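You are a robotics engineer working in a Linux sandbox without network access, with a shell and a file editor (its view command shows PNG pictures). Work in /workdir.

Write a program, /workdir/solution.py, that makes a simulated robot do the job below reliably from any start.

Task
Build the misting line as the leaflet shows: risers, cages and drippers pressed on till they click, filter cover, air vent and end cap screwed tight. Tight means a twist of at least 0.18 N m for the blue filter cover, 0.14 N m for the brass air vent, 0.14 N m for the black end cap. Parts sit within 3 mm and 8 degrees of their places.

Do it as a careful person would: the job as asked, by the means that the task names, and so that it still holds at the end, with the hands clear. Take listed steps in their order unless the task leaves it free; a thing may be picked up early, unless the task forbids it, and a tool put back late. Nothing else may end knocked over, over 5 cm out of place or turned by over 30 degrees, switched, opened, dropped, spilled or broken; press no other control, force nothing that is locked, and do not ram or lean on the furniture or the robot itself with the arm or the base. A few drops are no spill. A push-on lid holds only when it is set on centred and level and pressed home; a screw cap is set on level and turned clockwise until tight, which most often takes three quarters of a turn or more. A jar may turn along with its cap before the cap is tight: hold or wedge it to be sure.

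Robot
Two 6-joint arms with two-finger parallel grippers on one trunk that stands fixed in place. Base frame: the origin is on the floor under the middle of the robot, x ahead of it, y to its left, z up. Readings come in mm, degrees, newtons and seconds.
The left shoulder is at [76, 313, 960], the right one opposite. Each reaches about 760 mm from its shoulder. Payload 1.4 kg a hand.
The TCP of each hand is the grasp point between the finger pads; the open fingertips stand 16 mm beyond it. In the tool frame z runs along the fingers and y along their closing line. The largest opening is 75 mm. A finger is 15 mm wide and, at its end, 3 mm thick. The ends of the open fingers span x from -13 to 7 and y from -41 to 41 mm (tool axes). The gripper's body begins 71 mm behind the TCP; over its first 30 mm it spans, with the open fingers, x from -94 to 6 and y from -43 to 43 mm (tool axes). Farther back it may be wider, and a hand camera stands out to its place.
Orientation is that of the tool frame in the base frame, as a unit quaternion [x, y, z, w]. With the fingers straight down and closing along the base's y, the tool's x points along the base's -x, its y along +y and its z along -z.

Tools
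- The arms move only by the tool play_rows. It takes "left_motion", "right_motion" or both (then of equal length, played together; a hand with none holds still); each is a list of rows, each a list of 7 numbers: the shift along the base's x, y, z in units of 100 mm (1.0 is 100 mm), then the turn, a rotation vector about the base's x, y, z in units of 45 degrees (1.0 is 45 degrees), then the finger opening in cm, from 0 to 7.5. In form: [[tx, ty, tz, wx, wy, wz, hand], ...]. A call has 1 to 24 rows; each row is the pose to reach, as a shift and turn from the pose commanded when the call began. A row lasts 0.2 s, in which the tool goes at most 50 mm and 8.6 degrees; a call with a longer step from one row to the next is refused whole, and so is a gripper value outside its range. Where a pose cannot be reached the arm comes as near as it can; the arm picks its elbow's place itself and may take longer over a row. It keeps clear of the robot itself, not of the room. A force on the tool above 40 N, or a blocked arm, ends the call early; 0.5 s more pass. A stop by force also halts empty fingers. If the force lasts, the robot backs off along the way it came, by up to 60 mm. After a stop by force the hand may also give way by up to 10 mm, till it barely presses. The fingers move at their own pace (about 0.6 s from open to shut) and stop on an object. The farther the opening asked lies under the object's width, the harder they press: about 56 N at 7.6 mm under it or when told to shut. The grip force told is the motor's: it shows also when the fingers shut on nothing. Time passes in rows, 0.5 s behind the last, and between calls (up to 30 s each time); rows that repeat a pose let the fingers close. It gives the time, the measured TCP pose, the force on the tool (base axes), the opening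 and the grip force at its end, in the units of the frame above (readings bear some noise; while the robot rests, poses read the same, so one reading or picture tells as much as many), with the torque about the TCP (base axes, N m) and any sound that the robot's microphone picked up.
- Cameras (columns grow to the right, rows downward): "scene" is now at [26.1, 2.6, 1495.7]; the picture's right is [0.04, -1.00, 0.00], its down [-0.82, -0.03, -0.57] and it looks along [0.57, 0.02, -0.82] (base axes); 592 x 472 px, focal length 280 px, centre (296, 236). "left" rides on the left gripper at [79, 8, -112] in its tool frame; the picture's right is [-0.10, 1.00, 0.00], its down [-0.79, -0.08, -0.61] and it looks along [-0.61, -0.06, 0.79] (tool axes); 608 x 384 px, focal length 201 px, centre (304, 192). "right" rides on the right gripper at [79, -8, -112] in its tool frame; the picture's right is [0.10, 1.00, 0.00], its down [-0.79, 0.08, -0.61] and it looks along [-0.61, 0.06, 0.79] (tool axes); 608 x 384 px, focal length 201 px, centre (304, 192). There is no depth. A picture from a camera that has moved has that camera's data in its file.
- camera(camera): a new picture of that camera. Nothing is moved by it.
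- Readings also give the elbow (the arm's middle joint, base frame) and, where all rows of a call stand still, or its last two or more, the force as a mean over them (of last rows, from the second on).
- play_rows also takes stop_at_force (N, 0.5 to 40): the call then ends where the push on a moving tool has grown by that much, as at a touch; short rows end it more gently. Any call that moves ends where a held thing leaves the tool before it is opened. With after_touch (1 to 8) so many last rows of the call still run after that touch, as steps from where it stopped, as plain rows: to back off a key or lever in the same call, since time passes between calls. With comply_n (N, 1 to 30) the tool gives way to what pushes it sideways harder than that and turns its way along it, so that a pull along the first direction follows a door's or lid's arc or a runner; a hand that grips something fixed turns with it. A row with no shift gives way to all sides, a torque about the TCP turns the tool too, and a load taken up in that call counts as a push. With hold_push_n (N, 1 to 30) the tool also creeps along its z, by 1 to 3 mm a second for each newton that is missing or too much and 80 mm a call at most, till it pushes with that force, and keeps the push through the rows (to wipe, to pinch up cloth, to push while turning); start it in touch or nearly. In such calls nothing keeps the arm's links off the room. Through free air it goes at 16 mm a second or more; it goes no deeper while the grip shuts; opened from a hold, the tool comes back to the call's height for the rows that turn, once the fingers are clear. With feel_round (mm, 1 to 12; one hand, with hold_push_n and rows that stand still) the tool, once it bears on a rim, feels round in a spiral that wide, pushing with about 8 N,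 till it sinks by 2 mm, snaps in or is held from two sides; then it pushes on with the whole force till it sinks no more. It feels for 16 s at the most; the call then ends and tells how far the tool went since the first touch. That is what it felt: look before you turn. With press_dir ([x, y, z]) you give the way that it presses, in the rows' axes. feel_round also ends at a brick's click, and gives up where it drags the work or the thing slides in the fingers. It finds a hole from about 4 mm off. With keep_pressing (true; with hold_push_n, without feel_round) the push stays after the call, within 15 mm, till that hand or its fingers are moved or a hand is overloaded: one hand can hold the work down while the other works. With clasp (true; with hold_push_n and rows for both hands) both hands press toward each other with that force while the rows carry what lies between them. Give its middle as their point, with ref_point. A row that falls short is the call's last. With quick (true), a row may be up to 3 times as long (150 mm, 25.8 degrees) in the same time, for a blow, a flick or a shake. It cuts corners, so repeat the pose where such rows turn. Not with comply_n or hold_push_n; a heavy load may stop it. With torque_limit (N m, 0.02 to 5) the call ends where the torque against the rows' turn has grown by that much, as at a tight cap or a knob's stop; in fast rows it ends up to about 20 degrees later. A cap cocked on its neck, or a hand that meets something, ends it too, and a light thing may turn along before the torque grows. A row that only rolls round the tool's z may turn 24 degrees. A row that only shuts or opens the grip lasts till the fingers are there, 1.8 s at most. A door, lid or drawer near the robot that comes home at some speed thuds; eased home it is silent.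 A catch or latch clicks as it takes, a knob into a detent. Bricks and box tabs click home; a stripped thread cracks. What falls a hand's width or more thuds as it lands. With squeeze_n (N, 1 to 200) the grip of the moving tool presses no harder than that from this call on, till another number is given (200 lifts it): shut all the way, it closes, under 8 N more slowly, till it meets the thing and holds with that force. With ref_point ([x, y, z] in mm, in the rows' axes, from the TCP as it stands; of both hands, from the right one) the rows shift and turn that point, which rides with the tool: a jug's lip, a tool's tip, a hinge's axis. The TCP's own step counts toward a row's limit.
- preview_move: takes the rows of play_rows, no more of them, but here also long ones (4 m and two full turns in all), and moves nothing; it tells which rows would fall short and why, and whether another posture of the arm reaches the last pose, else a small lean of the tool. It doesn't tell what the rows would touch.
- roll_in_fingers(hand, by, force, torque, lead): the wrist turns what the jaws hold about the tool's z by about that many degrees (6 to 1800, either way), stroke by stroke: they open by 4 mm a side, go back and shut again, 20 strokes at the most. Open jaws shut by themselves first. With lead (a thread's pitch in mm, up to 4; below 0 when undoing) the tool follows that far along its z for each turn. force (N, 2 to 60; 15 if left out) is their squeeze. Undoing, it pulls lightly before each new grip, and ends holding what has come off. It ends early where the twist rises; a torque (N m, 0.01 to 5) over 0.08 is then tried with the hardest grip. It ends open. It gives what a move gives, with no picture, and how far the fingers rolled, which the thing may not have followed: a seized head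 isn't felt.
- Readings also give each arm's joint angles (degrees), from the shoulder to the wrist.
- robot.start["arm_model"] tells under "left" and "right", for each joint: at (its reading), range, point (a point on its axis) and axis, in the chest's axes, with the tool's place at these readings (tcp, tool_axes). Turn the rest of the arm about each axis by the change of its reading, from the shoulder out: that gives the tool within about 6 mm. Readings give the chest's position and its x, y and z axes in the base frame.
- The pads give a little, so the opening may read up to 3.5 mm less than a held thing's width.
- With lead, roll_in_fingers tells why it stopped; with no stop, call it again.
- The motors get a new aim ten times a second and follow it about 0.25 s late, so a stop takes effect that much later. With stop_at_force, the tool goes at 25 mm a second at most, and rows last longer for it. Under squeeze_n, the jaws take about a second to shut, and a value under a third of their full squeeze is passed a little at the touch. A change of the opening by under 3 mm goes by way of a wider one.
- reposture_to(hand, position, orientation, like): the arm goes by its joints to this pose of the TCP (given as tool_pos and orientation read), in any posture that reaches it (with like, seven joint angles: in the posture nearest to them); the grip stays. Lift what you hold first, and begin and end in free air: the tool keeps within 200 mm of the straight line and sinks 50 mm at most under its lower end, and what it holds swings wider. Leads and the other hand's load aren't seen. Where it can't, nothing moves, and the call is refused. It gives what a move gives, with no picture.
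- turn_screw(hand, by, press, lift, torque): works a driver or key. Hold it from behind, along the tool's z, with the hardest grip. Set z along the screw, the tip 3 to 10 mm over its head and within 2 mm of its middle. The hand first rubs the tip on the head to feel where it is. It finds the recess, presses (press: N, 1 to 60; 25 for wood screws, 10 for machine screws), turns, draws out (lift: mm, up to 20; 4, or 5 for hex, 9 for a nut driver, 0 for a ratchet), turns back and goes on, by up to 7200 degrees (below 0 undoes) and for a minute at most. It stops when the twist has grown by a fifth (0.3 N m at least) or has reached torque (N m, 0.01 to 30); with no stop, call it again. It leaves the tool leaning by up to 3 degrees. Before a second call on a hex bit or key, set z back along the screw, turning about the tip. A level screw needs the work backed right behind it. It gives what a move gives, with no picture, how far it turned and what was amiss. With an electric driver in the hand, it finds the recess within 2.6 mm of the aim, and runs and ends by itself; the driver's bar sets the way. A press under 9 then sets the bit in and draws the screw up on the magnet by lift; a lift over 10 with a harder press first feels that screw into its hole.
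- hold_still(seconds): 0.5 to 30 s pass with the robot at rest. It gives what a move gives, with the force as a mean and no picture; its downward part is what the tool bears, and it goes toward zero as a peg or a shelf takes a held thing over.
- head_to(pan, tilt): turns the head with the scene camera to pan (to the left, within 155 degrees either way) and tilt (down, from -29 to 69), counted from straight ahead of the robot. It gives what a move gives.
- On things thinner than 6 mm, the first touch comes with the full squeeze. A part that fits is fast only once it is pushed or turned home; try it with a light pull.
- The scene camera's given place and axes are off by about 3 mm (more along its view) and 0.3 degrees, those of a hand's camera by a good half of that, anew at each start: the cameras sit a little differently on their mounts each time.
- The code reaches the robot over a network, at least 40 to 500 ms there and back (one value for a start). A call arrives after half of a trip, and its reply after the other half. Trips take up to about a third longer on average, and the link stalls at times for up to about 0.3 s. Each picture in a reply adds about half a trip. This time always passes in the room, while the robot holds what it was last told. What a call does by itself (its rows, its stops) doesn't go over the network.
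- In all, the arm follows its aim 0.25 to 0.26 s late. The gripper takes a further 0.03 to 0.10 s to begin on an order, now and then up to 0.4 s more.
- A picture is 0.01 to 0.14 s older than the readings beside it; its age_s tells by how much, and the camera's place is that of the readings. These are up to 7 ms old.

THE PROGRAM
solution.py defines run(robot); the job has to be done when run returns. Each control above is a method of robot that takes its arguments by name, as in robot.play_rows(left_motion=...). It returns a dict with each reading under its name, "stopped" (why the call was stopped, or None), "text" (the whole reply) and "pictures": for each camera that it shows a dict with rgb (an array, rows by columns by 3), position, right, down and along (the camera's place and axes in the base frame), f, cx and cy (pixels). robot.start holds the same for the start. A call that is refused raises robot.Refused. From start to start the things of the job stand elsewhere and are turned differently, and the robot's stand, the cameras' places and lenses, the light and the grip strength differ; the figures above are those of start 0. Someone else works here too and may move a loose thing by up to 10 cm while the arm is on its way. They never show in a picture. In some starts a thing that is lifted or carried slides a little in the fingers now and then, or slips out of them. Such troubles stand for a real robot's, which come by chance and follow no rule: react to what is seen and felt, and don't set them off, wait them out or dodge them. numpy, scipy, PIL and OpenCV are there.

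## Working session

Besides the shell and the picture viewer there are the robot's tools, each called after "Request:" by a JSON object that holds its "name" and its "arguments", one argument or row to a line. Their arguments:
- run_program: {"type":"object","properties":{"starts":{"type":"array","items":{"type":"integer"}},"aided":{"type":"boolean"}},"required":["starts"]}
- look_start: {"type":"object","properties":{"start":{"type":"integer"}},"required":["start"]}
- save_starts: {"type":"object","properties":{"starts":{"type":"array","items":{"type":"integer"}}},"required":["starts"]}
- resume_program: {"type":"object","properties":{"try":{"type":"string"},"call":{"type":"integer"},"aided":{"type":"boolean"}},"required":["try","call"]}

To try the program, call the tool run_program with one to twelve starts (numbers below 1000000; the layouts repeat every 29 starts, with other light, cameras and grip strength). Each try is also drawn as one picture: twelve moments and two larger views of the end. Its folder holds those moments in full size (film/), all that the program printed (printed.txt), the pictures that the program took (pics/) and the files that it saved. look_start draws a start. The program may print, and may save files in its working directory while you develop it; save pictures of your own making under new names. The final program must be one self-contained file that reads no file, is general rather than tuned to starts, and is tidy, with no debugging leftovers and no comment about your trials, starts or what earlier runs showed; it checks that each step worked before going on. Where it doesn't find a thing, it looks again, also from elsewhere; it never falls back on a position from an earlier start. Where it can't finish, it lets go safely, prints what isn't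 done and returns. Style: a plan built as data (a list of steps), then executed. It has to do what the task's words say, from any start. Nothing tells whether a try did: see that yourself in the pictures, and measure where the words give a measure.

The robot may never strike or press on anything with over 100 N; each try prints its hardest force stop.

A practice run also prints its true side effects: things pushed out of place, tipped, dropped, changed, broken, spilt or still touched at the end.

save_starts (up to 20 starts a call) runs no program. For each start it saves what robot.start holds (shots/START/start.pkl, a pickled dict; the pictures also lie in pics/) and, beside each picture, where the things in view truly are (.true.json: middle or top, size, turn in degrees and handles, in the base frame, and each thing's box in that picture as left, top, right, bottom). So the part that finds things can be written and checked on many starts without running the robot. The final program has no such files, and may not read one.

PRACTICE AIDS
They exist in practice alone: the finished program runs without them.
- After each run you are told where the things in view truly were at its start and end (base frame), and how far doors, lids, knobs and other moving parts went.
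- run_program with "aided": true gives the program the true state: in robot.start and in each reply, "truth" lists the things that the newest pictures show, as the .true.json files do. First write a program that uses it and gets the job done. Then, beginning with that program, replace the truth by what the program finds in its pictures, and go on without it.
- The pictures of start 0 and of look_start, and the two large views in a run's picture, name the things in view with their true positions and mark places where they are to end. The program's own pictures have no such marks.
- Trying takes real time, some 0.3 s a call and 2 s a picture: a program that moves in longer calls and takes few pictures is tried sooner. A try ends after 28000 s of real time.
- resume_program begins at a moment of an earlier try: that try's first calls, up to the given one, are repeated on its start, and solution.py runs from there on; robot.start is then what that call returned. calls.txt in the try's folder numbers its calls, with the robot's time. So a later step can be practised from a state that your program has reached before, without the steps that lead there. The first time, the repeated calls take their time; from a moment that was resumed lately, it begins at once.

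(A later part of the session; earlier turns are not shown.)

```bash
cd /workdir/dev/src; cat 1_geometry.py 2_kit.py
```

```text
"""Builds the misting line of the leaflet.

The program keeps a model of the table: every part as a simple solid, and the
errors of both arms and all cameras.  A Kalman filter corrects it with the
outlines in each picture.  PLAN, at the end, lists the steps.
Lengths are in mm, angles in radians unless a name says otherwise.
"""
import copy
import functools
import itertools
from collections import namedtuple

import cv2
import numpy as np
from scipy.optimize import minimize
from scipy.spatial import ConvexHull
from scipy.spatial.transform import Rotation

def note(*a, **k): pass  # DEV
DEG = np.pi / 180
UP = np.array([0.0, 0.0, 1.0])
OVER = np.diag([1.0, -1.0, -1.0])       # upside down
TABLE = 740.0


# ---------------------------------------------------------------- poses

def unit(v):
    v = np.asarray(v, float)
    return v / np.maximum(np.linalg.norm(v, axis=-1, keepdims=True), 1e-9)


def skew(v):
    return np.array([[0, -v[2], v[1]], [v[2], 0, -v[0]], [-v[1], v[0], 0]])


def rot(v):
    angle = np.sqrt(np.dot(v, v)) + 1e-12
    k = skew(v) / angle
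    return np.eye(3) + np.sin(angle) * k + (1 - np.cos(angle)) * k @ k


def turn_of(R):
    return Rotation.from_matrix(R).as_rotvec()


def aiming(a, b):
    """The shortest rotation that takes direction a to direction b."""
    axis = np.cross(a, b)
    return rot(unit(axis) * np.arctan2(np.linalg.norm(axis), np.dot(a, b)))


def pose(t=(0, 0, 0), R=np.eye(3)):
    T = np.eye(4)
    T[:3, :3], T[:3, 3] = R, t
    return T


def inverse(T):
    return pose(-T[:3, 3] @ T[:3, :3], T[:3, :3].T)


def carry(T, points):
    return np.asarray(points, float) @ T[:3, :3].T + T[:3, 3]


def raised(T, height):
    return pose(UP * height) @ T


def adjoint(T):
    R = T[:3, :3]
    return np.block([[R, skew(T[:3, 3]) @ R], [0 * R, R]])


def gap(A, B):
    """Shift and turn that lead from pose A to pose B."""
    return np.r_[B[:3, 3] - A[:3, 3], turn_of(B[:3, :3] @ A[:3, :3].T)]


def moved(T, step):
    return pose(T[:3, 3] + step[:3], rot(step[3:]) @ T[:3, :3])


def swung(T, point, angle):
    """The pose turned about the plumb line through a point."""
    return pose(point, rot(UP * angle)) @ pose(-point) @ T


def tool_axes(heading, tilt, cant=0.0):
    """Fingers leaning by tilt from straight down: toward the heading and closing level, or cant to its left."""
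    return rot(UP * (heading + cant)) @ rot([0, -tilt, 0]) @ rot(-UP * cant) @ np.diag([-1.0, 1.0, -1.0])


def heading_of(T):
    return np.arctan2(-T[0, 1], T[1, 1])


def spread(level, height, lean, yaw=0.0):
    """The covariance of a pose, from deviations in mm and degrees."""
    return np.diag([level, level, height, lean * DEG, lean * DEG, yaw * DEG]) ** 2


# ---------------------------------------------------------------- solids

VAGUE = (np.nan,) * 3       # the colour of what hides things but has no usable outline


class Lathe:
    """A solid of revolution; its profile (r, z[, colour]) runs out, up and in."""

    sky = 0.28      # how much brighter its top is than its sides

    def __init__(self, colour, profile, at=(0, 0, 0), R=np.eye(3)):
        self.at, self.R, self.tone = np.array(at, float), R, colour
        self.r, self.z = np.array([p[:2] for p in profile], float).T
        self.colours = np.array([p[2] if p[2:] else colour for p in profile[1:]], float)
        self.dr, self.dz = np.diff(self.r), np.diff(self.z)
        self.middle = self.at + R[:, 2] * (self.z.min() + self.z.max()) / 2
        self.size = np.hypot(self.r.max(), np.ptp(self.z) / 2)
        self.corners = np.vstack([self.circle(r, z, 12)[0] for r, z in zip(self.r, self.z)]) @ R.T + at

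    @staticmethod
    def circle(r, z, count):
        a = np.arange(count) * 2 * np.pi / count
        return np.c_[r * np.cos(a), r * np.sin(a), z + 0 * a], np.c_[-np.sin(a), np.cos(a), 0 * a]

    def hit(self, eye, rays):
        """Distance, colour and normal where each ray meets the solid."""
        o, d = (eye - self.at) @ self.R, rays @ self.R
        r0, z0, flat = self.r[:-1], self.z[:-1], self.dz == 0
        rise, run = np.where(flat, 1, self.dz), np.where(flat, self.dr, 1)
        k, dz = self.dr / rise, d[:, 2:] + 1e-12
        ro, oo = r0 + k * (o[2] - z0), o[:2] @ o[:2]
        dd, od = (d[:, :2] ** 2).sum(1)[:, None], (d[:, :2] @ o[:2])[:, None]
        a, b = dd - (k * dz) ** 2 + 1e-12, od - ro * k * dz
        root = b * b - a * (oo - ro * ro)
        t = np.where(flat, (z0 - o[2]) / dz, (-b - np.sign(rise) * np.sqrt(np.abs(root))) / a)
        f = np.where(flat, (np.sqrt(np.abs(oo + t * (2 * od + t * dd))) - r0) / run, (o[2] + t * dz - z0) / rise)
        t = np.where((f >= 0) & (f <= 1) & (t > 1) & (flat | (root > 0)), t, np.inf)
        face, t = t.argmin(1), t.min(1)
        out = unit(o[:2] + np.minimum(t, 1e4)[:, None] * d[:, :2])
        return t, self.colours[face], unit(np.c_[out * self.dz[face, None], -self.dr[face]]) @ self.R.T

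    def outline(self, eye, step):
        """Points and tangents of the rims and of the flanks as seen from eye."""
        e = (eye - self.at) @ self.R
        lines = [self.circle(r, z, int(min(2 * np.pi * r / step, 90)))
                 for r, z in zip(self.r, self.z) if r > step]
        for r, z, dr, dz in zip(self.r, self.z, self.dr, self.dz):
            count = int(min(dz / step + 0.3, 40))
            cosine = (r + dr / dz * (e[2] - z)) / np.hypot(e[0], e[1]) if count > 0 else 1
            if abs(cosine) < 1:
                for a in np.arctan2(e[1], e[0]) + np.arccos(cosine) * np.array([1, -1]):
                    out = np.array([np.cos(a), np.sin(a), 0])
                    lines.append(segment(r * out + z * UP, dr * out + dz * UP, count))
        return [(points @ self.R.T + self.at, along @ self.R.T) for points, along in lines]

    def distance(self, points):
        p = (points - self.at) @ self.R
        wall = self.dz > 0
        out = np.hypot(p[:, :1], p[:, 1:2]) - np.maximum(self.r[:-1], self.r[1:])[wall]
        beyond = np.maximum(self.z[:-1][wall] - p[:, 2:], p[:, 2:] - self.z[1:][wall])
        return np.where((out > 0) & (beyond > 0), np.hypot(out, beyond), np.maximum(out, beyond)).min(1)


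class Block:
    """A convex solid, given by its corners."""

    sky = 0.28

    def __init__(self, colour, corners):
        self.corners, self.tone = np.array(corners, float), colour
        self.planes = np.unique(ConvexHull(self.corners).equations.round(5), axis=0)
        on = np.abs(self.corners @ self.planes[:, :3].T + self.planes[:, 3]) < 0.01
        self.edges = [(a, b - a) for (a, i), (b, j) in itertools.combinations(zip(self.corners, on), 2)
                      if (i & j).sum() >= 2]
        self.middle = (self.corners.min(0) + self.corners.max(0)) / 2
        self.size = np.linalg.norm(self.corners - self.middle, axis=1).max()

    def hit(self, eye, rays):
        normals = self.planes[:, :3]
        facing = rays @ normals.T + 1e-12
        t = -(normals @ eye + self.planes[:, 3]) / facing
        enter = np.where(facing < 0, t, -np.inf)
        first = enter.max(1)
        first[(first > np.where(facing > 0, t, np.inf).min(1)) | (first < 1)] = np.inf
        return first, np.tile(np.array(self.tone, float), (len(rays), 1)), normals[enter.argmax(1)]

    def outline(self, eye, step):
        return [segment(start, run, int(min(np.linalg.norm(run) / step + 0.7, 50))) for start, run in self.edges]

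    def distance(self, points):
        return (points @ self.planes[:, :3].T + self.planes[:, 3]).max(1)


def segment(start, run, count):
    return start + (np.arange(count)[:, None] + 0.5) / max(count, 1) * run, np.tile(unit(run), (count, 1))


def box(colour, xs, ys, zs):
    return Block(colour, list(itertools.product(xs, ys, zs)))


def rod(colour, start, end, radius):
    run = np.subtract(end, start)
    length = np.linalg.norm(run)
    return Lathe(colour, [(0, 0), (radius, 0), (radius, length), (0, length)], start, aiming(UP, unit(run)))


def lit(piece, sky):
    piece = copy.copy(piece)
    piece.sky = sky
    return piece


def shade(colour, factor=0.3):
    return tuple(factor * c for c in colour)


# ---------------------------------------------------------------- the kit

RED, GREEN, BLUE, YELLOW = (185, 62, 55), (62, 135, 62), (62, 98, 172), (215, 180, 55)
ORANGE, BRASS, WOOD, NAVY = (215, 120, 52), (190, 138, 35), (185, 148, 98), (72, 102, 155)
WHITE, GREY, DARK, BLACK = (245, 243, 240), (140, 144, 148), (82, 85, 88), (58, 58, 58)
PINE, PAPER, TABLE_TOP = (160, 131, 92), (215, 212, 196), (150, 141, 124)

# Distance of each socket from the filter, along the line.
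FILTER, VENT, END = 0, 72, 400
GREEN_PORT, YELLOW_PORT, BLUE_PORT, RED_PORTS = 130, 190, 250, (303, 345)


def riser(colour):
    return [Lathe(colour, [(0, 0), (3.7, 0), (4.75, 1.5), (4.75, 13.8), (9.5, 13.8), (9.5, 19), (6.75, 19),
                           (6.75, 75.1), (14.7, 75.1), (14.7, 78.2), (10.9, 78.2), (10.9, 87.7), (7.15, 87.7),
                           (7.15, 78, shade(colour)), (0, 78, shade(colour))])]


def cap(colour, bore, depth, outside):
    return Lathe(colour, [(0, depth), (bore, depth, shade(colour, 0.4)), (bore, 0, shade(colour, 0.5))] + outside)


def manifold():
    def neck(x, body, shoulder, thread, top, bore):
        return Lathe(DARK, [(0, 11.4), (body, 11.4), (body, shoulder), (thread, shoulder), (thread, top), (bore, top),
                            (bore, 45, shade(DARK)), (0, 45, shade(DARK))], (x, 0, 0))

    pieces = [box(shade(WOOD, 0.93), (-59.5, 439.5), (-42.1, 42.1), (0, 11.4)),
              rod(shade(DARK, 0.85), (0, 0, 30), (END, 0, 30), 12), rod(ORANGE, (-52, 0, 30), (0, 0, 30), 8.1),
              neck(FILTER, 26.8, 55.8, 19.7, 72, 13.5), neck(VENT, 12.9, 52, 7.05, 63.1, 4.3),
              neck(END, 16.65, 52, 10.65, 63.9, 7.8)]
    pieces += [box(WHITE, (x - 5, x + 5), (-16.8, 16.8), (11.4, 42.6)) for x in (101, 278)]
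    for x, colour in zip((GREEN_PORT, YELLOW_PORT, BLUE_PORT) + RED_PORTS, (GREEN, YELLOW, BLUE, RED, RED)):
        pieces.append(rod(DARK, (x - 13, 0, 30), (x + 13, 0, 30), 14.35))
        pieces.append(Lathe(colour, [(0, 30), (10.4, 30), (10.4, 62), (5.3, 62), (5.3, 48, shade(colour)),
                                     (0, 48, shade(colour))], (x, 0, 0)))
    return pieces


SHAPES = {
    "manifold": manifold(),
    "leaflet": [Block(PAPER, [(x, y, z) for x in (-210, 210) for y, z in ((-96, 0), (97, 0), (49, 265))])],
    "riser block": [lit(box(PINE, (-110, 110), (-22.5, 22.5), (0, 20)), 0.57)],
    "nozzle block": [lit(box(PINE, (-65, 65), (-22.5, 22.5), (0, 20)), 0.57)],
    "seal stand": [Lathe(WOOD, [(0, 0), (24.5, 0), (24.5, 15.7), (18.9, 15.7, shade(WOOD, 0.4)),
                                (18.9, 19, shade(WOOD, 0.5)), (0, 19)])],
    "seal": [Lathe((175, 70, 58), [(22, 0.4), (27.15, 0.4), (27.15, 3.9), (22, 3.9), (22, 0.4, shade(RED))])],
    "screen": [Lathe(WHITE, [(8.85, 0.5), (12.55, 0.5), (12.55, 7.2), (11.5, 7.2), (11.5, 63, (135, 133, 125)),
                             (12.55, 63), (12.55, 69.9), (8.85, 69.9), (8.85, 0.5, shade(WHITE))])],
    "cover": [cap(NAVY, 20.5, 70, [(27.4, 0), (27.4, 19), (25.5, 19), (24.5, 69.1), (20, 78),
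                                   (0, 78, shade(NAVY, 1.2))])],
    "end cap": [cap(BLACK, 11, 13, [(16.7, 0), (16.7, 16.9), (0, 16.9, shade(BLACK, 1.2))])],
    "vent": [cap(BRASS, 7.5, 13, [(13.45, 0), (13.45, 13.2), (12.5, 13.2), (12.5, 33.6), (5, 38), (5, 43.9),
                                  (0, 43.9)])],
    "dripper": [Lathe(RED, [(0, 0), (3.7, 0), (4.75, 1.5), (4.75, 14.4), (11.9, 14.4), (11.9, 26.3), (3.1, 26.3),
                            (2.3, 35.6, BLACK), (0, 35.6, BLACK)])],
    "green riser": riser(GREEN),
    "yellow riser": riser(YELLOW),
    "blue riser": riser(BLUE),
    "nozzle": [Lathe(ORANGE, [(0, 0), (5.5, 0), (7, 2), (7, 10.2), (8.1, 10.2), (8.1, 20), (2.45, 20),
                              (2.45, 26.3), (1.3, 28.1), (0, 28.1)])],
    "spinner": [Lathe(WHITE, [(3.05, 0), (7.6, 0), (7.6, 10.1, shade(WHITE, 0.76)), (3.05, 10.1),
                              (3.05, 0, shade(WHITE))])],
    "cage": [Lathe(shade(GREY, 0.9), [(11.5, 0), (14.5, 0), (14.5, 8.7), (11.5, 8.7), (11.5, 0, shade(GREY, 0.45))]),
             Lathe(GREY, [(0, 32.8), (14.65, 32.8), (14.65, 41), (12.4, 42.7, shade(GREY, 1.15)),
                          (0, 42.7, shade(GREY, 1.15))])],
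}

# The parts that come in holders, each with the place of its foot there, and those that stand on the table.
PACKED = {"riser block": [("yellow riser", -90, 6), ("blue riser", -45, 6), ("green riser", 0, 6),
                          ("dripper", 45, 6), ("dripper", 90, 6)],
          "nozzle block": [("nozzle", x, 14) for x in (-43.3, 0, 43.3)],
          "seal stand": [("seal", 0, 15.7)]}
LOOSE = ["cover", "vent", "screen"] + ["cage"] * 3 + ["end cap"] + ["spinner"] * 3
REVERSIBLE = ("seal", "screen", "spinner")
YAWS = {"manifold": range(-130, -49, 3), "leaflet": range(-130, -49, 4), "riser block": range(0, 360, 6),
        "nozzle block": range(0, 180, 7)}


# How each part is held: the height on it of the pinch between the fingertips, and its width there.
GRIPS = {"seal": (1.5, 54.3), "screen": (60, 25), "cover": (48, 50), "end cap": (7, 33.4), "vent": (24, 24.8),
         "dripper": (20, 23.7), "green riser": (85, 21.7), "yellow riser": (85, 21.7), "blue riser": (85, 21.7),
         "nozzle": (15.2, 16.2), "spinner": (5.2, 15.3), "cage": (35, 29.4)}
PINCH = np.array([2.5, 0, 13])      # in the tool's frame


def height_of(kind):
    return max(piece.corners[:, 2].max() for piece in SHAPES[kind])


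def hand_shape(width):
    """The two fingers, and the rest of the hand that its camera sees, in the tool's frame."""
    def slab(colour, side, rows):
        return Block(colour, [(x, side * (width / 2 + y), z) for z, far, outer in rows
                              for x in (6.2, far) for y in (0.155 - 0.049 * z, outer)])

    fingers = [slab(BLACK, side, rows) for side in (1, -1) for rows in (
        [(15, -1.9, 2.85), (8, -11.7, 4.05), (-5, -24.3, 6.3), (-12, -30, 7.5)], [(-12, -30, 7.5), (-44, -56, 20.7)])]
    rest = [slab(VAGUE, side, [(-43, -60, 22), (-71, -94, 33)]) for side in (1, -1)]
    rest += [box(VAGUE, (-94, 9), (-46, 46), (-102, -57)), rod(VAGUE, (-44, 0, -240), (-44, 0, -100), 33)]
    return fingers, rest


@functools.lru_cache(maxsize=None)
def hand_points(width, lens_y):
    """Points on the edges and faces of the whole hand, to test it for room."""
    fingers, rest = hand_shape(width)
    backs = [Block(VAGUE, [(x, side * (width / 2 + y), z) for x, z, outer in ((-7, 15, 3), (-21, 0, 6), (-94, -56, 26))
                           for y in (2, outer)] + [(6, side * (width / 2 + 2), -56)]) for side in (1, -1)]
    lens = Block(VAGUE, [(x, lens_y + side * y, z) for side in (1, -1)
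                         for x, y, z in ((68, 25, -118), (88, 10, -104), (103, 6, -123), (85, 25, -138))])
    blocks = fingers + backs + rest[:3] + [lens, box(VAGUE, (-15, 75), (-18, 18), (-129, -117))]
    lines = [(block.corners, None) for block in blocks]
    for block in blocks:
        lines += block.outline(None, 4 if block in fingers else 10)
    return np.vstack([points for points, _ in lines] + [rest[3].corners])
```

```bash
cd /workdir/dev/src; cat 3_vision.py 4a_fallen.py
```

```text
# ---------------------------------------------------------------- pictures

CHANNELS = np.array([[0.577, 0.577, 0.577], [1.2, 0, -1.2], [-0.7, 1.4, -0.7]], np.float32)

# The stretches of outline that a picture should show of one body: place, normal, the colour step
# across it, which side the body lies on, and how the place follows a small move of the body.
Outline = namedtuple("Outline", "uv normal step side slope")
Fit = namedtuple("Fit", "score twist info pull")
FINGERS = (0, 1)    # the numbers of the hands' fingers among the solids


def picture_pose(picture):
    u, _, v = np.linalg.svd(np.c_[picture["right"], picture["down"], picture["along"]])
    return pose(picture["position"], u @ v)


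class View:
    """A picture, with its colours balanced on the table's top."""

    def __init__(self, picture, camera):
        self.camera, self.pose, self.f = camera, camera.pose, picture["f"]
        self.centre = np.array([picture["cx"], picture["cy"]]) - 0.5
        self.corner = np.array(picture["rgb"].shape[1::-1]) - 1
        self.rgb = self.balanced(np.asarray(picture["rgb"], np.float32))
        self.light = cv2.GaussianBlur((self.rgb / 255) ** 2.2, (0, 0), 0.6)
        self.slopes, self.solids = {}, []

    def balanced(self, rgb):
        tone = np.log((rgb[2::4, 2::4] + 1) / TABLE_TOP)
        rays = self.rays(np.argwhere(tone[..., 0] < np.inf)[:, ::-1] * 4 + 2).reshape(tone.shape)
        floor = self.pose[:3, 3] + rays * (TABLE - self.pose[2, 3]) / np.minimum(rays[..., 2:], -0.01)
        table = (np.abs(floor[..., :2] - [550, 0]) < [200, 500]).all(2)
        gain = np.zeros(3)
        for tint, bright in ((0.35, 0.55), (0.15, 0.4), (0.09, 0.35)):
            plain = table & (np.ptp(tone - gain, axis=2) < tint) & (np.abs((tone - gain).mean(2)) < bright)
            gain = np.median(tone[plain], axis=0) if plain.sum() > 60 else gain
        near = cv2.GaussianBlur(np.dstack([(tone - gain) * plain[..., None], plain]), (0, 0), 5)
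        gain = gain + near[..., :3] / (near[..., 3:] + 0.03)
        return rgb * cv2.resize(np.exp(-gain).astype(np.float32), rgb.shape[1::-1])

    def project(self, points):
        c = (points - self.pose[:3, 3]) @ self.pose[:3, :3]
        return c[..., :2] / np.maximum(c[..., 2:], 1) * self.f + self.centre, c[..., 2]

    def shows(self, points):
        uv, ahead = self.project(points)
        return (ahead > 20).all() and (uv > 0).all() and (uv < self.corner).all()

    def rays(self, uv):
        return unit(np.c_[(uv - self.centre) / self.f, np.ones(len(uv))]) @ self.pose[:3, :3].T

    def slope(self, points, T):
        """Pixels that points move by, for a small shift and turn of the frame T."""
        c = carry(inverse(self.pose), points)
        lens = np.concatenate([np.broadcast_to(np.eye(2), (len(c), 2, 2)), -(c[:, :2] / c[:, 2:])[:, :, None]], 2)
        shift = lens * (self.f / c[:, 2, None, None]) @ self.pose[:3, :3].T @ T[:3, :3]
        return np.concatenate([shift, np.cross(carry(inverse(T), points)[:, None], shift)], 2)

    def match(self, line, uv, reach):
        """Offset along the normal, and quality, of the edge that lies nearest to each place."""
        s = np.arange(-reach - 0.5, reach + 0.6, 0.5)
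        at, along = uv[:, None] + s[:, None] * line.normal[:, None], line.normal[:, None, ::-1] * [1, -1]
        light = sum(cv2.remap(self.light, (at + k * along).astype(np.float32), None, cv2.INTER_CUBIC,
                              borderMode=cv2.BORDER_REPLICATE) for k in (-1, 0, 1))
        light = np.maximum(light / 3, 1e-5)
        seen, wanted = 255 * light ** (1 / 2.2) @ CHANNELS.T, line.step @ CHANNELS.T
        quality = likeness(seen[:, 2:] - seen[:, :-2], wanted[:, None], 0.12)
        edge = np.einsum("nsc,nc->ns", light[:, 2:] - light[:, :-2], wanted @ CHANNELS / (light.mean(1) + 0.01) ** 0.55)
        peak = (edge[:, 1:-1] >= edge[:, :-2]) & (edge[:, 1:-1] > edge[:, 2:])
        rank = peak * quality[:, 1:-1] * np.exp(-1.4 * (s[2:-2] / reach) ** 2)
        i, j = np.arange(len(uv)), rank.argmax(1) + 1
        a, b, c = edge[i, j - 1], edge[i, j], edge[i, j + 1]
        offset = s[j + 1] + 0.25 * np.clip((a - c) / np.minimum(a - 2 * b + c, -1e-9), -1, 1)
        before, after = light[i, j - 1].mean(1), light[i, j + 3].mean(1)
        bloom = 0.3 * (after - before) / (after + before)       # bright things look larger than they are
        return offset + bloom, quality[i, j] * (rank.max(1) > 0.02)

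    def search(self, line, cov, rng, tries=400):
        """The move of a body, within cov, that lays its outline best on the picture's edges."""
        some = rng.permutation(len(line.uv))[:250]
        uv, normal, wanted = line.uv[some], line.normal[some].astype(np.float32), line.step[some] @ CHANNELS.T
        values, vectors = np.linalg.eigh(cov)
        root = vectors * np.sqrt(np.abs(values))
        slope = (line.slope[some] @ root).reshape(-1, 6).T
        blur = np.sqrt((slope ** 2).sum() / len(uv)) / 2
        best, width = np.zeros((1, 6)), 1.3
        for count in (tries, tries // 2, tries // 3, tries // 4):
            z = np.vstack([best, best[rng.integers(len(best), size=count)] + width * rng.normal(size=(count, 6))])
            x, y = np.clip(uv + 0.5 + (z @ slope).reshape(len(z), -1, 2), 0, self.corner).astype(int).transpose(2, 0, 1)
            both = self.gradients(int(np.clip(blur * width, 1, 4)))[y, x]
            across = both[..., :3] * normal[:, :1] + both[..., 3:] * normal[:, 1:]
            fits = likeness(across, wanted.astype(np.float32), 0.15, np.linalg.norm(both, axis=2))
            best, width = z[np.argsort(0.002 * (z * z).sum(1) - fits.mean(1))[:6]], width * 0.42
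        return root @ best[0]

    def gradients(self, blur):
        if blur not in self.slopes:
            down, right = np.gradient(cv2.GaussianBlur(self.rgb @ CHANNELS.T, (0, 0), blur) * 2 * blur, axis=(0, 1))
            self.slopes[blur] = np.dstack([right, down])
        return self.slopes[blur]

    def settle(self, line, twist, cov):
        """Fits a body's outline from a first guess; also tells how much the picture knows of its pose."""
        rows = np.einsum("nk,nkj->nj", line.normal, line.slope)
        rows = np.c_[rows, 0.15 * line.side, 0.06 * line.normal]    # the whole outline may be swollen or displaced
        prior = np.eye(9)
        prior[:6, :6] = np.linalg.inv(cov + spread(0.02, 0.02, 0.02, 0.02))
        x = np.r_[twist, 0, 0, 0]
        for reach, tolerance in ((2.5, 1.2), (2, 0.7), (1.5, 0.5), (1.5, 0.4)):
            shift = line.slope @ x[:6]
            offset, quality = self.match(line, line.uv + shift, reach)
            offset += (shift * line.normal).sum(1)
            for _ in range(2):
                weight = quality / (1 + ((offset - rows @ x) / tolerance / 1.5) ** 2) ** 2
                weight *= min(1, 120 / (weight.sum() + 1)) / 0.35 ** 2
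                info, pull = rows.T * weight @ rows, rows.T * weight @ offset
                x = np.linalg.solve(info + prior, pull)
        close = np.minimum(quality / 0.5, 1) * np.exp(-((offset - rows @ x) / 0.8) ** 2)
        through = info[:6, 6:] @ np.linalg.inv(info[6:, 6:] + np.eye(3))
        return Fit(close @ contrast(line) / (contrast(line).sum() + 100), x[:6],
                   info[:6, :6] - through @ info[6:, :6], pull[:6] - through @ pull[6:])

    def fit(self, line, cov, rng, enough=0.62):
        best = self.settle(line, np.zeros(6), cov)
        if best.score < enough:
            best = max(best, self.settle(line, self.search(line, cov, rng), cov), key=lambda fit: fit.score)
        return best


def contrast(line):
    return np.minimum(np.linalg.norm(line.step, axis=1), 70)


def likeness(seen, wanted, share, strength=None):
    """0 to 1: how well a colour gradient agrees with the expected step."""
    size = np.linalg.norm(wanted, axis=-1)
    along = np.maximum((seen * wanted).sum(-1) / size, 0)
    strength = np.linalg.norm(seen, axis=-1) if strength is None else strength
    return (along / (strength + 2)) ** 2 * np.tanh(along / (4 + share * size))


def nearness(rgb, colour, luma=0.3, chroma=None):
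    """0 to 1 for each pixel: how near it is to the colour."""
    colour = np.log(np.add(colour, 12, dtype=np.float32))
    d = np.log(rgb + 12) - colour
    mean, chroma = d.mean(-1), chroma or 0.08 + 0.45 * colour.std(-1)
    return np.exp(-0.5 * (((d - mean[..., None]) ** 2).sum(-1) / chroma ** 2 + (mean / luma) ** 2))


def resemblance(rgb, colour):
    """0 to 1 for each pixel: how much more it looks like the colour than like the table."""
    near = nearness(rgb, colour)
    return near / (near + nearness(rgb, TABLE_TOP, 0.25, 0.06) + 0.15)


def cast(solids, eye, rays):
    """Distance, number and colour of the first of the solids, (pieces, pose), that each ray meets."""
    depth = np.where(rays[:, 2] < -0.02, (TABLE - eye[2]) / np.minimum(rays[:, 2], -0.02), 1e4)
    who, rgb = np.full(len(rays), -1), np.tile(np.array(TABLE_TOP, float), (len(rays), 1))
    for number, (pieces, T) in enumerate(solids):
        o, d = carry(inverse(T), eye), rays @ T[:3, :3]
        for piece in pieces:
            to = piece.middle - o
            clear = to @ to - piece.size ** 2
            near = np.flatnonzero(d @ to > (np.sqrt(clear) if clear > 0 else -np.inf))
            if len(near):
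                t, colour, normal = piece.hit(o, d[near])
                first = t < depth[near]
                near = near[first]
                depth[near], who[near] = t[first], number
                rgb[near] = colour[first] * (0.72 + piece.sky * normal[first] @ T[2, :3])[:, None]
    return depth, who, rgb


def outlines(view, solids, numbers):
    """For each numbered solid, the Outline that the view should show, or None."""
    eye, points, tangents, owner = view.pose[:3, 3], [np.zeros((0, 3))], [np.zeros((0, 3))], []
    for number in numbers:
        pieces, T = solids[number]
        o = carry(inverse(T), eye)
        for piece in pieces:
            distance = max(np.linalg.norm(piece.middle - o) - piece.size / 2, 40)
            step = np.clip(piece.size * view.f / distance / 6, 1.2, 3.5) * distance / view.f
            for p, t in piece.outline(o, step):
                points.append(carry(T, p))
                tangents.append(t @ T[:3, :3].T)
                owner += [number] * len(p)
    points, tangents, owner = np.vstack(points), np.vstack(tangents), np.array(owner, int)
    uv, ahead = view.project(points)
    keep = (ahead > 20) & (uv > 4).all(1) & (uv < view.corner - 4).all(1)
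    points, tangents, owner, uv = points[keep], tangents[keep], owner[keep], uv[keep]
    normal = unit(view.project(points + 0.01 * tangents)[0] - uv)[:, ::-1] * [-1, 1]
    across = uv + np.array([-1.6, -0.4, 0.4, 1.6])[:, None, None] * normal
    depth, who, rgb = (a.reshape(4, len(uv), *a.shape[1:]) for a in cast(solids, eye, view.rays(across.reshape(-1, 2))))
    distance, step = np.linalg.norm(points - eye, axis=1), rgb[2] - rgb[1]
    size, crowd = np.linalg.norm(step, axis=1), np.linalg.norm(rgb[[0, 3]] - rgb[[1, 2]], axis=2).max(0)
    side = 1.0 * (who[1] == owner) - (who[2] == owner)
    clean = ((np.abs(depth[1:3].min(0) - distance) < 2 + 0.03 * distance) & (who[1:3] == owner).any(0)
             & (size > np.where(side, 14, 0.33 * np.linalg.norm(rgb[1:3], axis=2).max(0))) & (crowd < 0.45 * size))
    clean &= ~((who[1:3] != owner) & np.isin(who[1:3], FINGERS)).any(0)
    found = []
    for number in numbers:
        k = clean & (owner == number)
        found.append(Outline(uv[k], normal[k], step[k], side[k], view.slope(points[k], solids[number][1]))
                     if k.sum() >= 8 else None)
    return found


# ---------------------------------------------------------------- parts that have fallen

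AXES = [aiming(UP, [np.sqrt(1 - z * z) * np.cos(2.4 * n), np.sqrt(1 - z * z) * np.sin(2.4 * n), z])
        for n, z in enumerate(np.linspace(0.999, -0.999, 70))]


def side_view(kind):
    """The area of a part as seen from the side, and the height of that area's middle."""
    areas = np.concatenate([np.maximum(p.dz, 0) * (p.r[1:] + p.r[:-1]) for p in SHAPES[kind]])
    return areas.sum(), np.average(np.concatenate([p.z[:-1] + p.dz / 2 for p in SHAPES[kind]]), weights=areas)


class Patch:
    """Some pixels of a picture, with how well the model explains them while a part is missing from it."""

    def __init__(self, view, part, low, high, stride):
        low, high = np.clip([low, high], 0, view.corner).astype(int)
        uv = np.mgrid[low[0]:high[0] + 1:stride, low[1]:high[1] + 1:stride].reshape(2, -1).T
        self.part, self.eye, self.rays, self.rgb = part, view.pose[:3, 3], view.rays(uv), view.rgb[uv[:, 1], uv[:, 0]]
        self.depth, who, colour = cast(view.solids, self.eye, self.rays)
        self.explained = np.where(who < 0, nearness(self.rgb, TABLE_TOP, 0.45, 0.07), nearness(self.rgb, colour, 0.45))
        self.explained = np.nan_to_num(self.explained, nan=1)
        self.angle = (stride / view.f) ** 2 * (self.rays @ view.pose[:3, 2]) ** 3       # solid angle of each pixel
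        alike = nearness(self.rgb, shade(part.pieces[0].tone, 0.85), 0.4)
        self.evidence = np.maximum(alike - self.explained - 0.15, 0) * self.angle

    @classmethod
    def around(cls, view, part, point, radius):
        uv, ahead = view.project(point)
        reach = radius * view.f / ahead
        return cls(view, part, uv - reach, uv + reach, max(int(reach / 25), 1))

    def votes(self, points, radius):
        """For each point, the width of what looks like the part around it."""
        some, to = self.evidence > 0, points - self.eye
        far = (to ** 2).sum(1)
        return np.sqrt(np.exp(((to @ self.rays[some].T) ** 2 - far[:, None]) / radius ** 2) @ self.evidence[some] * far)

    def gain(self, T):
        """The area that the part would explain better at this pose, and the area that it would show."""
        depth, who, colour = cast([(self.part.pieces, T)], self.eye, self.rays)
        shown = (who == 0) & (depth < self.depth + 3)
        area = self.angle[shown] * np.sum((carry(T, UP * height_of(self.part.kind) / 2) - self.eye) ** 2)
        return np.array([area @ (nearness(self.rgb[shown], colour[shown], 0.4) - self.explained[shown]), area.sum()])


def traces(view, part):
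    """Places, the likeliest first, where a picture shows something unexplained of a fallen part's colour and size."""
    patch, area = Patch(view, part, (0, 0), view.corner, 2 if view.camera.parent else 1), side_view(part.kind)[0]
    points = patch.eye + patch.rays * np.minimum(patch.depth, 2000)[:, None]
    edges = np.arange(330, 830, 4), np.arange(-470, 471, 4)
    amount = np.histogram2d(*points[:, :2].T, edges, weights=patch.evidence * patch.depth ** 2 * (points[:, 2] < 800))[0]
    amount = cv2.GaussianBlur(amount, (0, 0), np.sqrt(area) / 8) / 10
    found = []
    for i, j in np.argwhere((amount == cv2.dilate(amount, np.ones((13, 13)))) & (amount > 0.07)):
        spot = np.array([edges[0][i] + 2, edges[1][j] + 2, TABLE])
        spot += (patch.eye - spot) * 12 / (patch.eye[2] - TABLE)
        away = np.linalg.norm(spot[:2] - part.lost_at[:2])
        if away < 330:
            found.append((min(amount[i, j], 0.4) / (1 + (away / 130) ** 2), spot))
    part.dbg = found  # DEV
    return [spot for _, spot in sorted(found, key=lambda pair: -pair[0])]


def locate(views, part, spot):
    """The pose near a spot at which a part best explains several pictures together, or None if it explains little."""
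    area, centre = side_view(part.kind)
    corners = part.corners(pose(-UP * centre))
    size = np.linalg.norm(corners, axis=1).max()
    near = np.mgrid[-42:43:3, -42:43:3, -54:55:3].reshape(3, -1).T + spot
    near = near[near[:, 2] > TABLE]
    votes = sum(Patch.around(view, part, spot, size + 50).votes(near, 1.3 * size) for view in views)
    middle = near[np.argmax(votes)]
    patches = [Patch.around(view, part, middle, size + 18) for view in views]

    def placed(x):
        return pose(x[:3], rot(x[3:] / size)) @ pose(-UP * centre)

    def loss(x):
        sunk = max(TABLE - 1 - x[2] - (corners @ rot(x[3:] / size)[2]).min(), 0)
        return 0.05 * area * sunk - sum(patch.gain(placed(x))[0] for patch in patches)

    def climb(x, width, count):
        simplex = x + width * np.vstack([np.zeros(6), np.eye(6)])
        return minimize(loss, x, method="Nelder-Mead", options={"initial_simplex": simplex, "maxfev": count}).x

    starts = [np.r_[middle, size * turn_of(R)] for R in AXES]
    for R in AXES:
        on_table = np.abs(near[:, 2] - TABLE + (corners @ R[2]).min()) < 2
        starts.append(np.r_[near[np.argmax(votes * on_table)], size * turn_of(R)])
    if part.home and part.home[0].known:
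        starts.append(np.r_[carry(part.home[0].pose @ part.home[1], UP * centre), 0, 0, 0])
    best = min((climb(x, 2 + size / 8, 60) for x in sorted(starts, key=loss)[:10]), key=loss)
    starts = [best] + sorted((np.r_[best[:3], size * turn_of(R)] for R in AXES), key=loss)[:9]
    starts.append(np.r_[best[:3], size * turn_of(rot(best[3:] / size) @ OVER)])
    starts = sorted((climb(x, 1 + size / 10, 70) for x in starts), key=loss)
    best = min((climb(climb(x, 1.5, 100), 0.8, 100) for x in starts[:3]), key=loss)
    gain, shown = sum(patch.gain(placed(best)) for patch in patches)
    alike = sum(patch.evidence.sum() * np.sum((middle - patch.eye) ** 2) for patch in patches)
    part.dbg = placed(best), gain / (shown + 1), shown / len(views) / area, gain / (alike + 1)  # DEV
    return placed(best) if gain > max(0.3 * shown, 0.5 * alike) and shown > 0.4 * area * len(views) else None
```

```bash
cd /workdir/dev/src; cat 4_world.py
```

```text
# ---------------------------------------------------------------- the model of the table

STANDING, IN_HOLE = spread(3, 0.1, 0.2, 2), spread(0.7, 0.2, 2.5)
WORK_AREA = np.mgrid[300:930:3, -540:540:3].transpose(1, 2, 0).astype(np.float32)


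class Body:
    """A part, holder or camera whose pose, given in its parent's frame, the filter estimates."""
    jumps = 0  # DEV

    def __init__(self, world, kind):
        self.world, self.kind, self.pieces = world, kind, SHAPES.get(kind, [])
        self.slot = world.enrol(self, 6)
        self.parent = self.local = self.slack = self.score = self.home = None
        self.misses, self.not_at, self.sure, self.fitted = 0, [], True, False
        self.tumbled = False        # it is known, and lies or leans
        self.fallen, self.lost_at = False, np.array([550, 0, TABLE])    # it is missing, and may lie any way

    @property
    def known(self):
        return self.local is not None and (self.parent is None or self.parent.known)

    @property
    def held(self):
        return any(arm.load is self for arm in self.world.arms)

    @property
    def pose(self):
        return self.parent.pose @ self.local if self.parent else self.local

    def put(self, parent, local, doubt, slack=None):
        """Sets the pose anew. The slack is how far it may jump from one picture to the next."""
        self.parent, self.local, self.slack = parent, local, doubt if slack is None else slack
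        self.misses, self.tumbled, self.fallen = 0, False, False
        self.world.cov[self.slot, :] = self.world.cov[:, self.slot] = 0
        self.loosen(doubt)

    def tumble(self, T):
        """Sets the pose, roughly, of a loose part that may stand, lean or lie."""
        at_middle = adjoint(pose(UP * height_of(self.kind) / 2))
        doubt = at_middle @ spread(1.5, 1.5, 4) @ at_middle.T
        self.put(None, T, doubt, 4 * doubt)
        self.tumbled = self.sure = True

    def stand(self):
        """Counts a tumbled part as standing, in its holder or elsewhere, if it is upright."""
        T = self.pose
        if self.kind in REVERSIBLE and T[2, 2] < 0:
            T = T @ pose(UP * height_of(self.kind), OVER)
        if T[2, 2] > np.cos(8 * DEG):
            holder, seat = self.home or (None, None)
            if holder and holder.known and np.linalg.norm(gap(holder.pose @ seat, T)[:3]) < 3.5:
                self.put(holder, seat, IN_HOLE)
            elif T[2, 3] < TABLE + 2.5:
                self.put(None, pose([*T[:2, 3], TABLE]), STANDING)
            else:
                self.put(None, pose(T[:3, 3], aiming(UP, T[:3, 2])), IN_HOLE + spread(1, 1, 0))

    def footing(self):
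        """The pose that a grasp goes by: a part that stands counts as upright."""
        return self.pose if self.tumbled else pose(self.pose[:3, 3])

    def corners(self, T=None):
        return carry(self.pose if T is None else T, np.vstack([piece.corners for piece in self.pieces]))

    def missed(self):
        """Whether the last picture should have shown the body, but showed neither it nor a part in it."""
        best = max(member.score or 0 for member, _ in self.family())
        return self.score is not None and best < (0.25 if self.sure else 0.45)

    def lose(self, fallen=False):
        self.fallen, self.lost_at = fallen or self.tumbled, self.corners().mean(0)
        self.parent = self.local = None
        self.fitted = False

    def loosen(self, doubt):
        self.world.cov[self.slot, self.slot] += doubt

    def jacobian(self):
        J = self.parent.jacobian() if self.parent else np.zeros((6, len(self.world.cov)))
        J[:, self.slot] += adjoint(self.pose)
        return J

    def nudge(self, step):
        if self.local is not None:
            self.local = self.local @ pose(step[:3], rot(step[3:]))

    def family(self):
        """The body and the parts in it, each with its pose in the body's frame."""
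        return [(self, np.eye(4))] + [(part, part.local) for part in self.world.bodies
                                      if part.parent is self and part.local is not None]


def joined(lines, frame):
    """The outlines of several bodies as one, moving with a common frame."""
    lines = [line._replace(slope=line.slope @ adjoint(inverse(body.pose) @ frame)) for body, line in lines]
    return Outline(*map(np.concatenate, zip(*lines)))


class World:
    """Everything the program believes, and the Kalman filter that corrects it."""

    def __init__(self):
        self.cov, self.members, self.arms = np.zeros((0, 0)), [], []
        self.rng = np.random.default_rng(0)
        self.bodies = [Body(self, kind) for kind in ["manifold", "leaflet", *PACKED, *LOOSE]]
        self.line, self.range = self.bodies[0], 220
        for holder, parts in PACKED.items():
            for kind, x, z in parts:
                part = Body(self, kind)
                part.home = (self.of_kind(holder)[0], pose((x, 0, z)))
                part.put(*part.home, IN_HOLE)
                self.bodies.append(part)

    def enrol(self, member, count):
        self.members.append(member)
        self.cov = np.pad(self.cov, (0, count))
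        return slice(len(self.cov) - count, len(self.cov))

    def of_kind(self, kind):
        return [body for body in self.bodies if body.kind == kind]

    def nudge(self, step):
        for member in self.members:
            member.nudge(step[member.slot])

    def solids(self):
        """The bodies that have a pose, and their solids followed by those of the arms."""
        bodies = [arm.fingers for arm in self.arms] + [body for body in self.bodies if body.known]
        solids = [([lit(piece, -0.2) for piece in body.pieces] if body.held else body.pieces, body.pose)
                  for body in bodies]
        return bodies, solids + [solid for arm in self.arms for solid in arm.solids()]

    def sights(self, view):
        """Each body that the view should show, its outline, and how the states move it before the camera."""
        bodies, solids = self.solids()
        own, camera = view.camera.parent, view.camera.jacobian()
        numbers = [i for i, body in enumerate(bodies)
                   if body.kind != "fingers" or body.parent is own and not own.load]
        seen = [(bodies[i], line) for i, line in zip(numbers, outlines(view, solids, numbers)) if line]
        seen.sort(key=lambda pair: (pair[0].kind != "fingers", pair[0].kind == "leaflet", pair[0] is not self.line,
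                                    -len(pair[1].uv)))
        return [(body, line, adjoint(inverse(body.pose)) @ (body.jacobian() - camera)) for body, line in seen]

    def align(self, view):
        """A first correction of an unsure camera, from all that stands on the table together."""
        lines = [(body, line) for body, line, _ in self.sights(view)
                 if body.kind != "leaflet" and body.parent not in self.arms]
        if lines:
            whole = joined(lines, self.line.pose)
            H = adjoint(inverse(self.line.pose)) @ (self.line.jacobian() - view.camera.jacobian())
            cov = H @ self.cov @ H.T
            doubt = np.sqrt(np.median(np.einsum("nki,ij,nkj->n", whole.slope, cov, whole.slope)))
            if doubt > 2:
                twist = view.search(whole, cov, self.rng, 2500 if doubt > 5 else 600)
                return self.cov @ H.T @ np.linalg.solve(cov + 1e-9 * np.eye(6), twist)
        return np.zeros(len(self.cov))

    def observe(self, view):
        """Corrects the model by one picture, and scores every body that it should show."""
        total = self.align(view) if self.line.known else np.zeros(len(self.cov))
        self.nudge(total)
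        for _ in range(3):
            view.pose = view.camera.pose
            step, cov, shift = -total, self.cov.copy(), 0
            for body in self.bodies:
                body.score = None
            for body, line, H in self.sights(view):
                mean, doubt = H @ step, H @ cov @ H.T
                fit = view.fit(line, doubt + np.outer(mean, mean), self.rng)
                if body.slack.any() and fit.score < 0.8:
                    wide = doubt + np.outer(mean, mean) + body.slack
                    jump = view.fit(line, wide, self.rng)
                    odds = jump.twist @ np.linalg.solve(wide + 1e-6 * np.eye(6), jump.twist)
                    if jump.score - 0.015 * odds > max(fit.score + 0.1, 0.52):
                        fit, doubt = jump, doubt + body.slack
                        cov[body.slot, body.slot] += body.slack
                        body.jumps += 1  # DEV
                if fit.score < 0.4:
                    body.score = fit.score if contrast(line).sum() > 600 else None
                    continue
                body.score = fit.score
                pull, gain = fit.pull - fit.info @ mean, np.linalg.inv(np.eye(6) + fit.info @ doubt)
                gain = cov @ H.T @ gain
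                step = step + gain @ pull
                cov -= gain @ fit.info @ H @ cov
                shift = max(shift, np.abs(line.slope @ fit.twist).mean())
            self.nudge(step)
            total += step
            if shift < 0.8:
                break
        self.cov, view.pose, view.solids = (cov + cov.T) / 2, view.camera.pose, self.solids()[1]
        for body in self.bodies:
            if body.score is not None and not self.line.missed():
                body.misses = body.misses + 1 if body.missed() else 0

    def proposals(self, view, body):
        """The best few free places on the table where the picture has the colours of the body."""
        painted = np.zeros_like(view.rgb) + np.float32(TABLE_TOP)
        for pieces, T in self.solids()[1]:
            for piece in pieces:
                uv, ahead = view.project(carry(T, piece.corners))
                if (ahead > 5).sum() > 2:
                    hull = cv2.convexHull(np.clip(uv[ahead > 5], -9000, 9000).round().astype(np.int32))
                    cv2.fillConvexPoly(painted, hull, VAGUE if piece.tone == PAPER else piece.tone)
        corners = body.corners(np.eye(4))
        size, middle = np.ptp(corners, axis=0).max(), (corners.min(0) + corners.max(0)) / 2
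        stride, centre = 1 if size < 100 else 2, [550, 0, TABLE]
        grid, maps, found = WORK_AREA[::stride, ::stride], {}, []
        floor = carry(inverse(view.pose), np.dstack([grid, 0 * grid[..., 0] + TABLE])).astype(np.float32)
        allowed = np.ones(grid.shape[:2], bool)
        if self.line.known and body.kind != "leaflet":
            place = carry(inverse(self.line.pose), np.dstack([grid, 0 * allowed]))
            allowed = (np.abs(place[..., 0] - 200) < self.range + 180) & (place[..., 1] < self.range)
        for spot in body.not_at:
            allowed &= np.linalg.norm(grid - spot, axis=2) > 12
        for R in (rot(UP * yaw * DEG) for yaw in YAWS.get(body.kind, [0])):
            lift = UP * -(corners @ R.T)[:, 2].min() - (R @ middle) * [1, 1, 0]
            score = np.zeros(grid.shape[:2], np.float32)
            for point, colour, weight in self.sample(body, pose(lift + centre, R), view.pose[:3, 3]):
                if colour not in maps:
                    free = np.nan_to_num(1 - resemblance(painted, colour) / 0.87)
                    maps[colour] = (resemblance(view.rgb, colour) * free + 0.15 * (1 - free)).astype(np.float32)
                c = floor + np.float32((point - centre) @ view.pose[:3, :3])
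                uv = c[..., :2] / np.maximum(c[..., 2:], 1) * np.float32(view.f) + np.float32(view.centre)
                score += weight * cv2.remap(maps[colour], uv, None, cv2.INTER_LINEAR)
            score -= 0.7 * cv2.GaussianBlur(score, (0, 0), min(size, 90) / 3 / stride)
            peaks = (score == cv2.dilate(score, np.ones((9, 9)))) & (score > 0.12) & allowed
            found += [(s, pose(lift + [*xy, TABLE], R)) for s, xy in zip(score[peaks], grid[peaks])]
        found.sort(key=lambda pair: -pair[0])
        inside = middle + (corners[::3] - middle) * 0.7
        free = ((s, T) for s, T in found if self.room(carry(T, inside), floor=False).min() > -2
                and (body.kind not in PACKED or view.shows(carry(T, corners))))
        return list(itertools.islice(free, 6))

    def sample(self, body, T, eye):
        """Some points of the body and its parts that the eye sees, with their colours and weights."""
        solids, points, tones = [(member.pieces, T @ local) for member, local in body.family()], [], []
        pieces = [(number, piece, at) for number, (pieces, at) in enumerate(solids) for piece in pieces]
        for number, piece, at in pieces:
            mix = self.rng.dirichlet([0.6 / len(piece.corners) ** 0.5] * len(piece.corners), 150)
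            rays = unit(carry(at, mix @ piece.corners) - eye)
            depth, who, rgb = cast([solids[number]], eye, rays)
            own = (who == 0) & (np.abs(np.log(rgb / piece.tone)).max(1) < 0.3)
            points += list((eye + rays * depth[:, None])[own][:max(36 // len(pieces), 2)])
            tones += [piece.tone] * (len(points) - len(tones))
        return [(point, tone, 1 / tones.count(tone) / len(set(tones))) for point, tone in zip(points, tones)]

    def trial(self, view, body, doubt):
        """Moves a body, with the parts in it, onto the nearest outline that fits. Gives the score."""
        members, score = [member for member, _ in body.family()], 0
        for _ in range(2):
            bodies, solids = self.solids()
            lines = outlines(view, solids, [bodies.index(member) for member in members])
            if any(lines):
                whole = joined([pair for pair in zip(members, lines) if pair[1]], body.pose)
                fit = view.fit(whole, doubt, self.rng, 0.85)
                body.nudge(fit.twist)
                score = fit.score
        return score

    def find_at_home(self, view, part):
        """Tells whether a missing part is in its holder."""
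        if part.home and part.home[0].known:
            part.put(*part.home, IN_HOLE)
            part.sure = self.trial(view, part, 2 * IN_HOLE) > 0.55
            if not part.sure:
                part.lose()
        return part.known

    def find(self, view, body):
        """Looks for one upright body, whose place isn't sure, all over a picture. Tells whether it was found."""
        before, body.parent, body.local = (body.parent, body.local), None, None
        best = (0.9 if body.kind in YAWS else 1.22 if view.camera.parent else 1.12, None)
        for colour, body.local in self.proposals(view, body):
            score = self.trial(view, body, STANDING * (9 if body.kind == "leaflet" else 1.7))
            if score > 0.5 and score + colour > best[0]:
                best = (score + colour, body.local)
        body.parent, body.local = before
        if best[1] is not None and not (body.known and np.linalg.norm(gap(body.pose, best[1])[:3]) < 5):
            body.put(None, best[1], STANDING, STANDING * (body is not self.line))
        body.sure = best[1] is not None and (body.kind in YAWS or view.camera.parent is not None)
        body.best = best[0]  # DEV
        return best[1] is not None

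    def room(self, points, ignore=(), floor=True):
        """Each point's distance, up to 30, from the table and from all bodies but the ignored ones."""
        least = np.minimum(points[:, 2] - TABLE, 30) if floor else np.full(len(points), 30.0)
        low, high = points.min(0), points.max(0)
        for body in self.bodies:
            if body.known and body not in ignore:
                T = body.pose
                for piece in body.pieces:
                    middle, reach = carry(T, piece.middle), (piece.size + 30) ** 2
                    if ((middle - np.clip(middle, low, high)) ** 2).sum() < reach:
                        near = np.flatnonzero(((points - middle) ** 2).sum(1) < reach)
                        if len(near):
                            least[near] = np.minimum(least[near], piece.distance(carry(inverse(T), points[near])))
        return least
```

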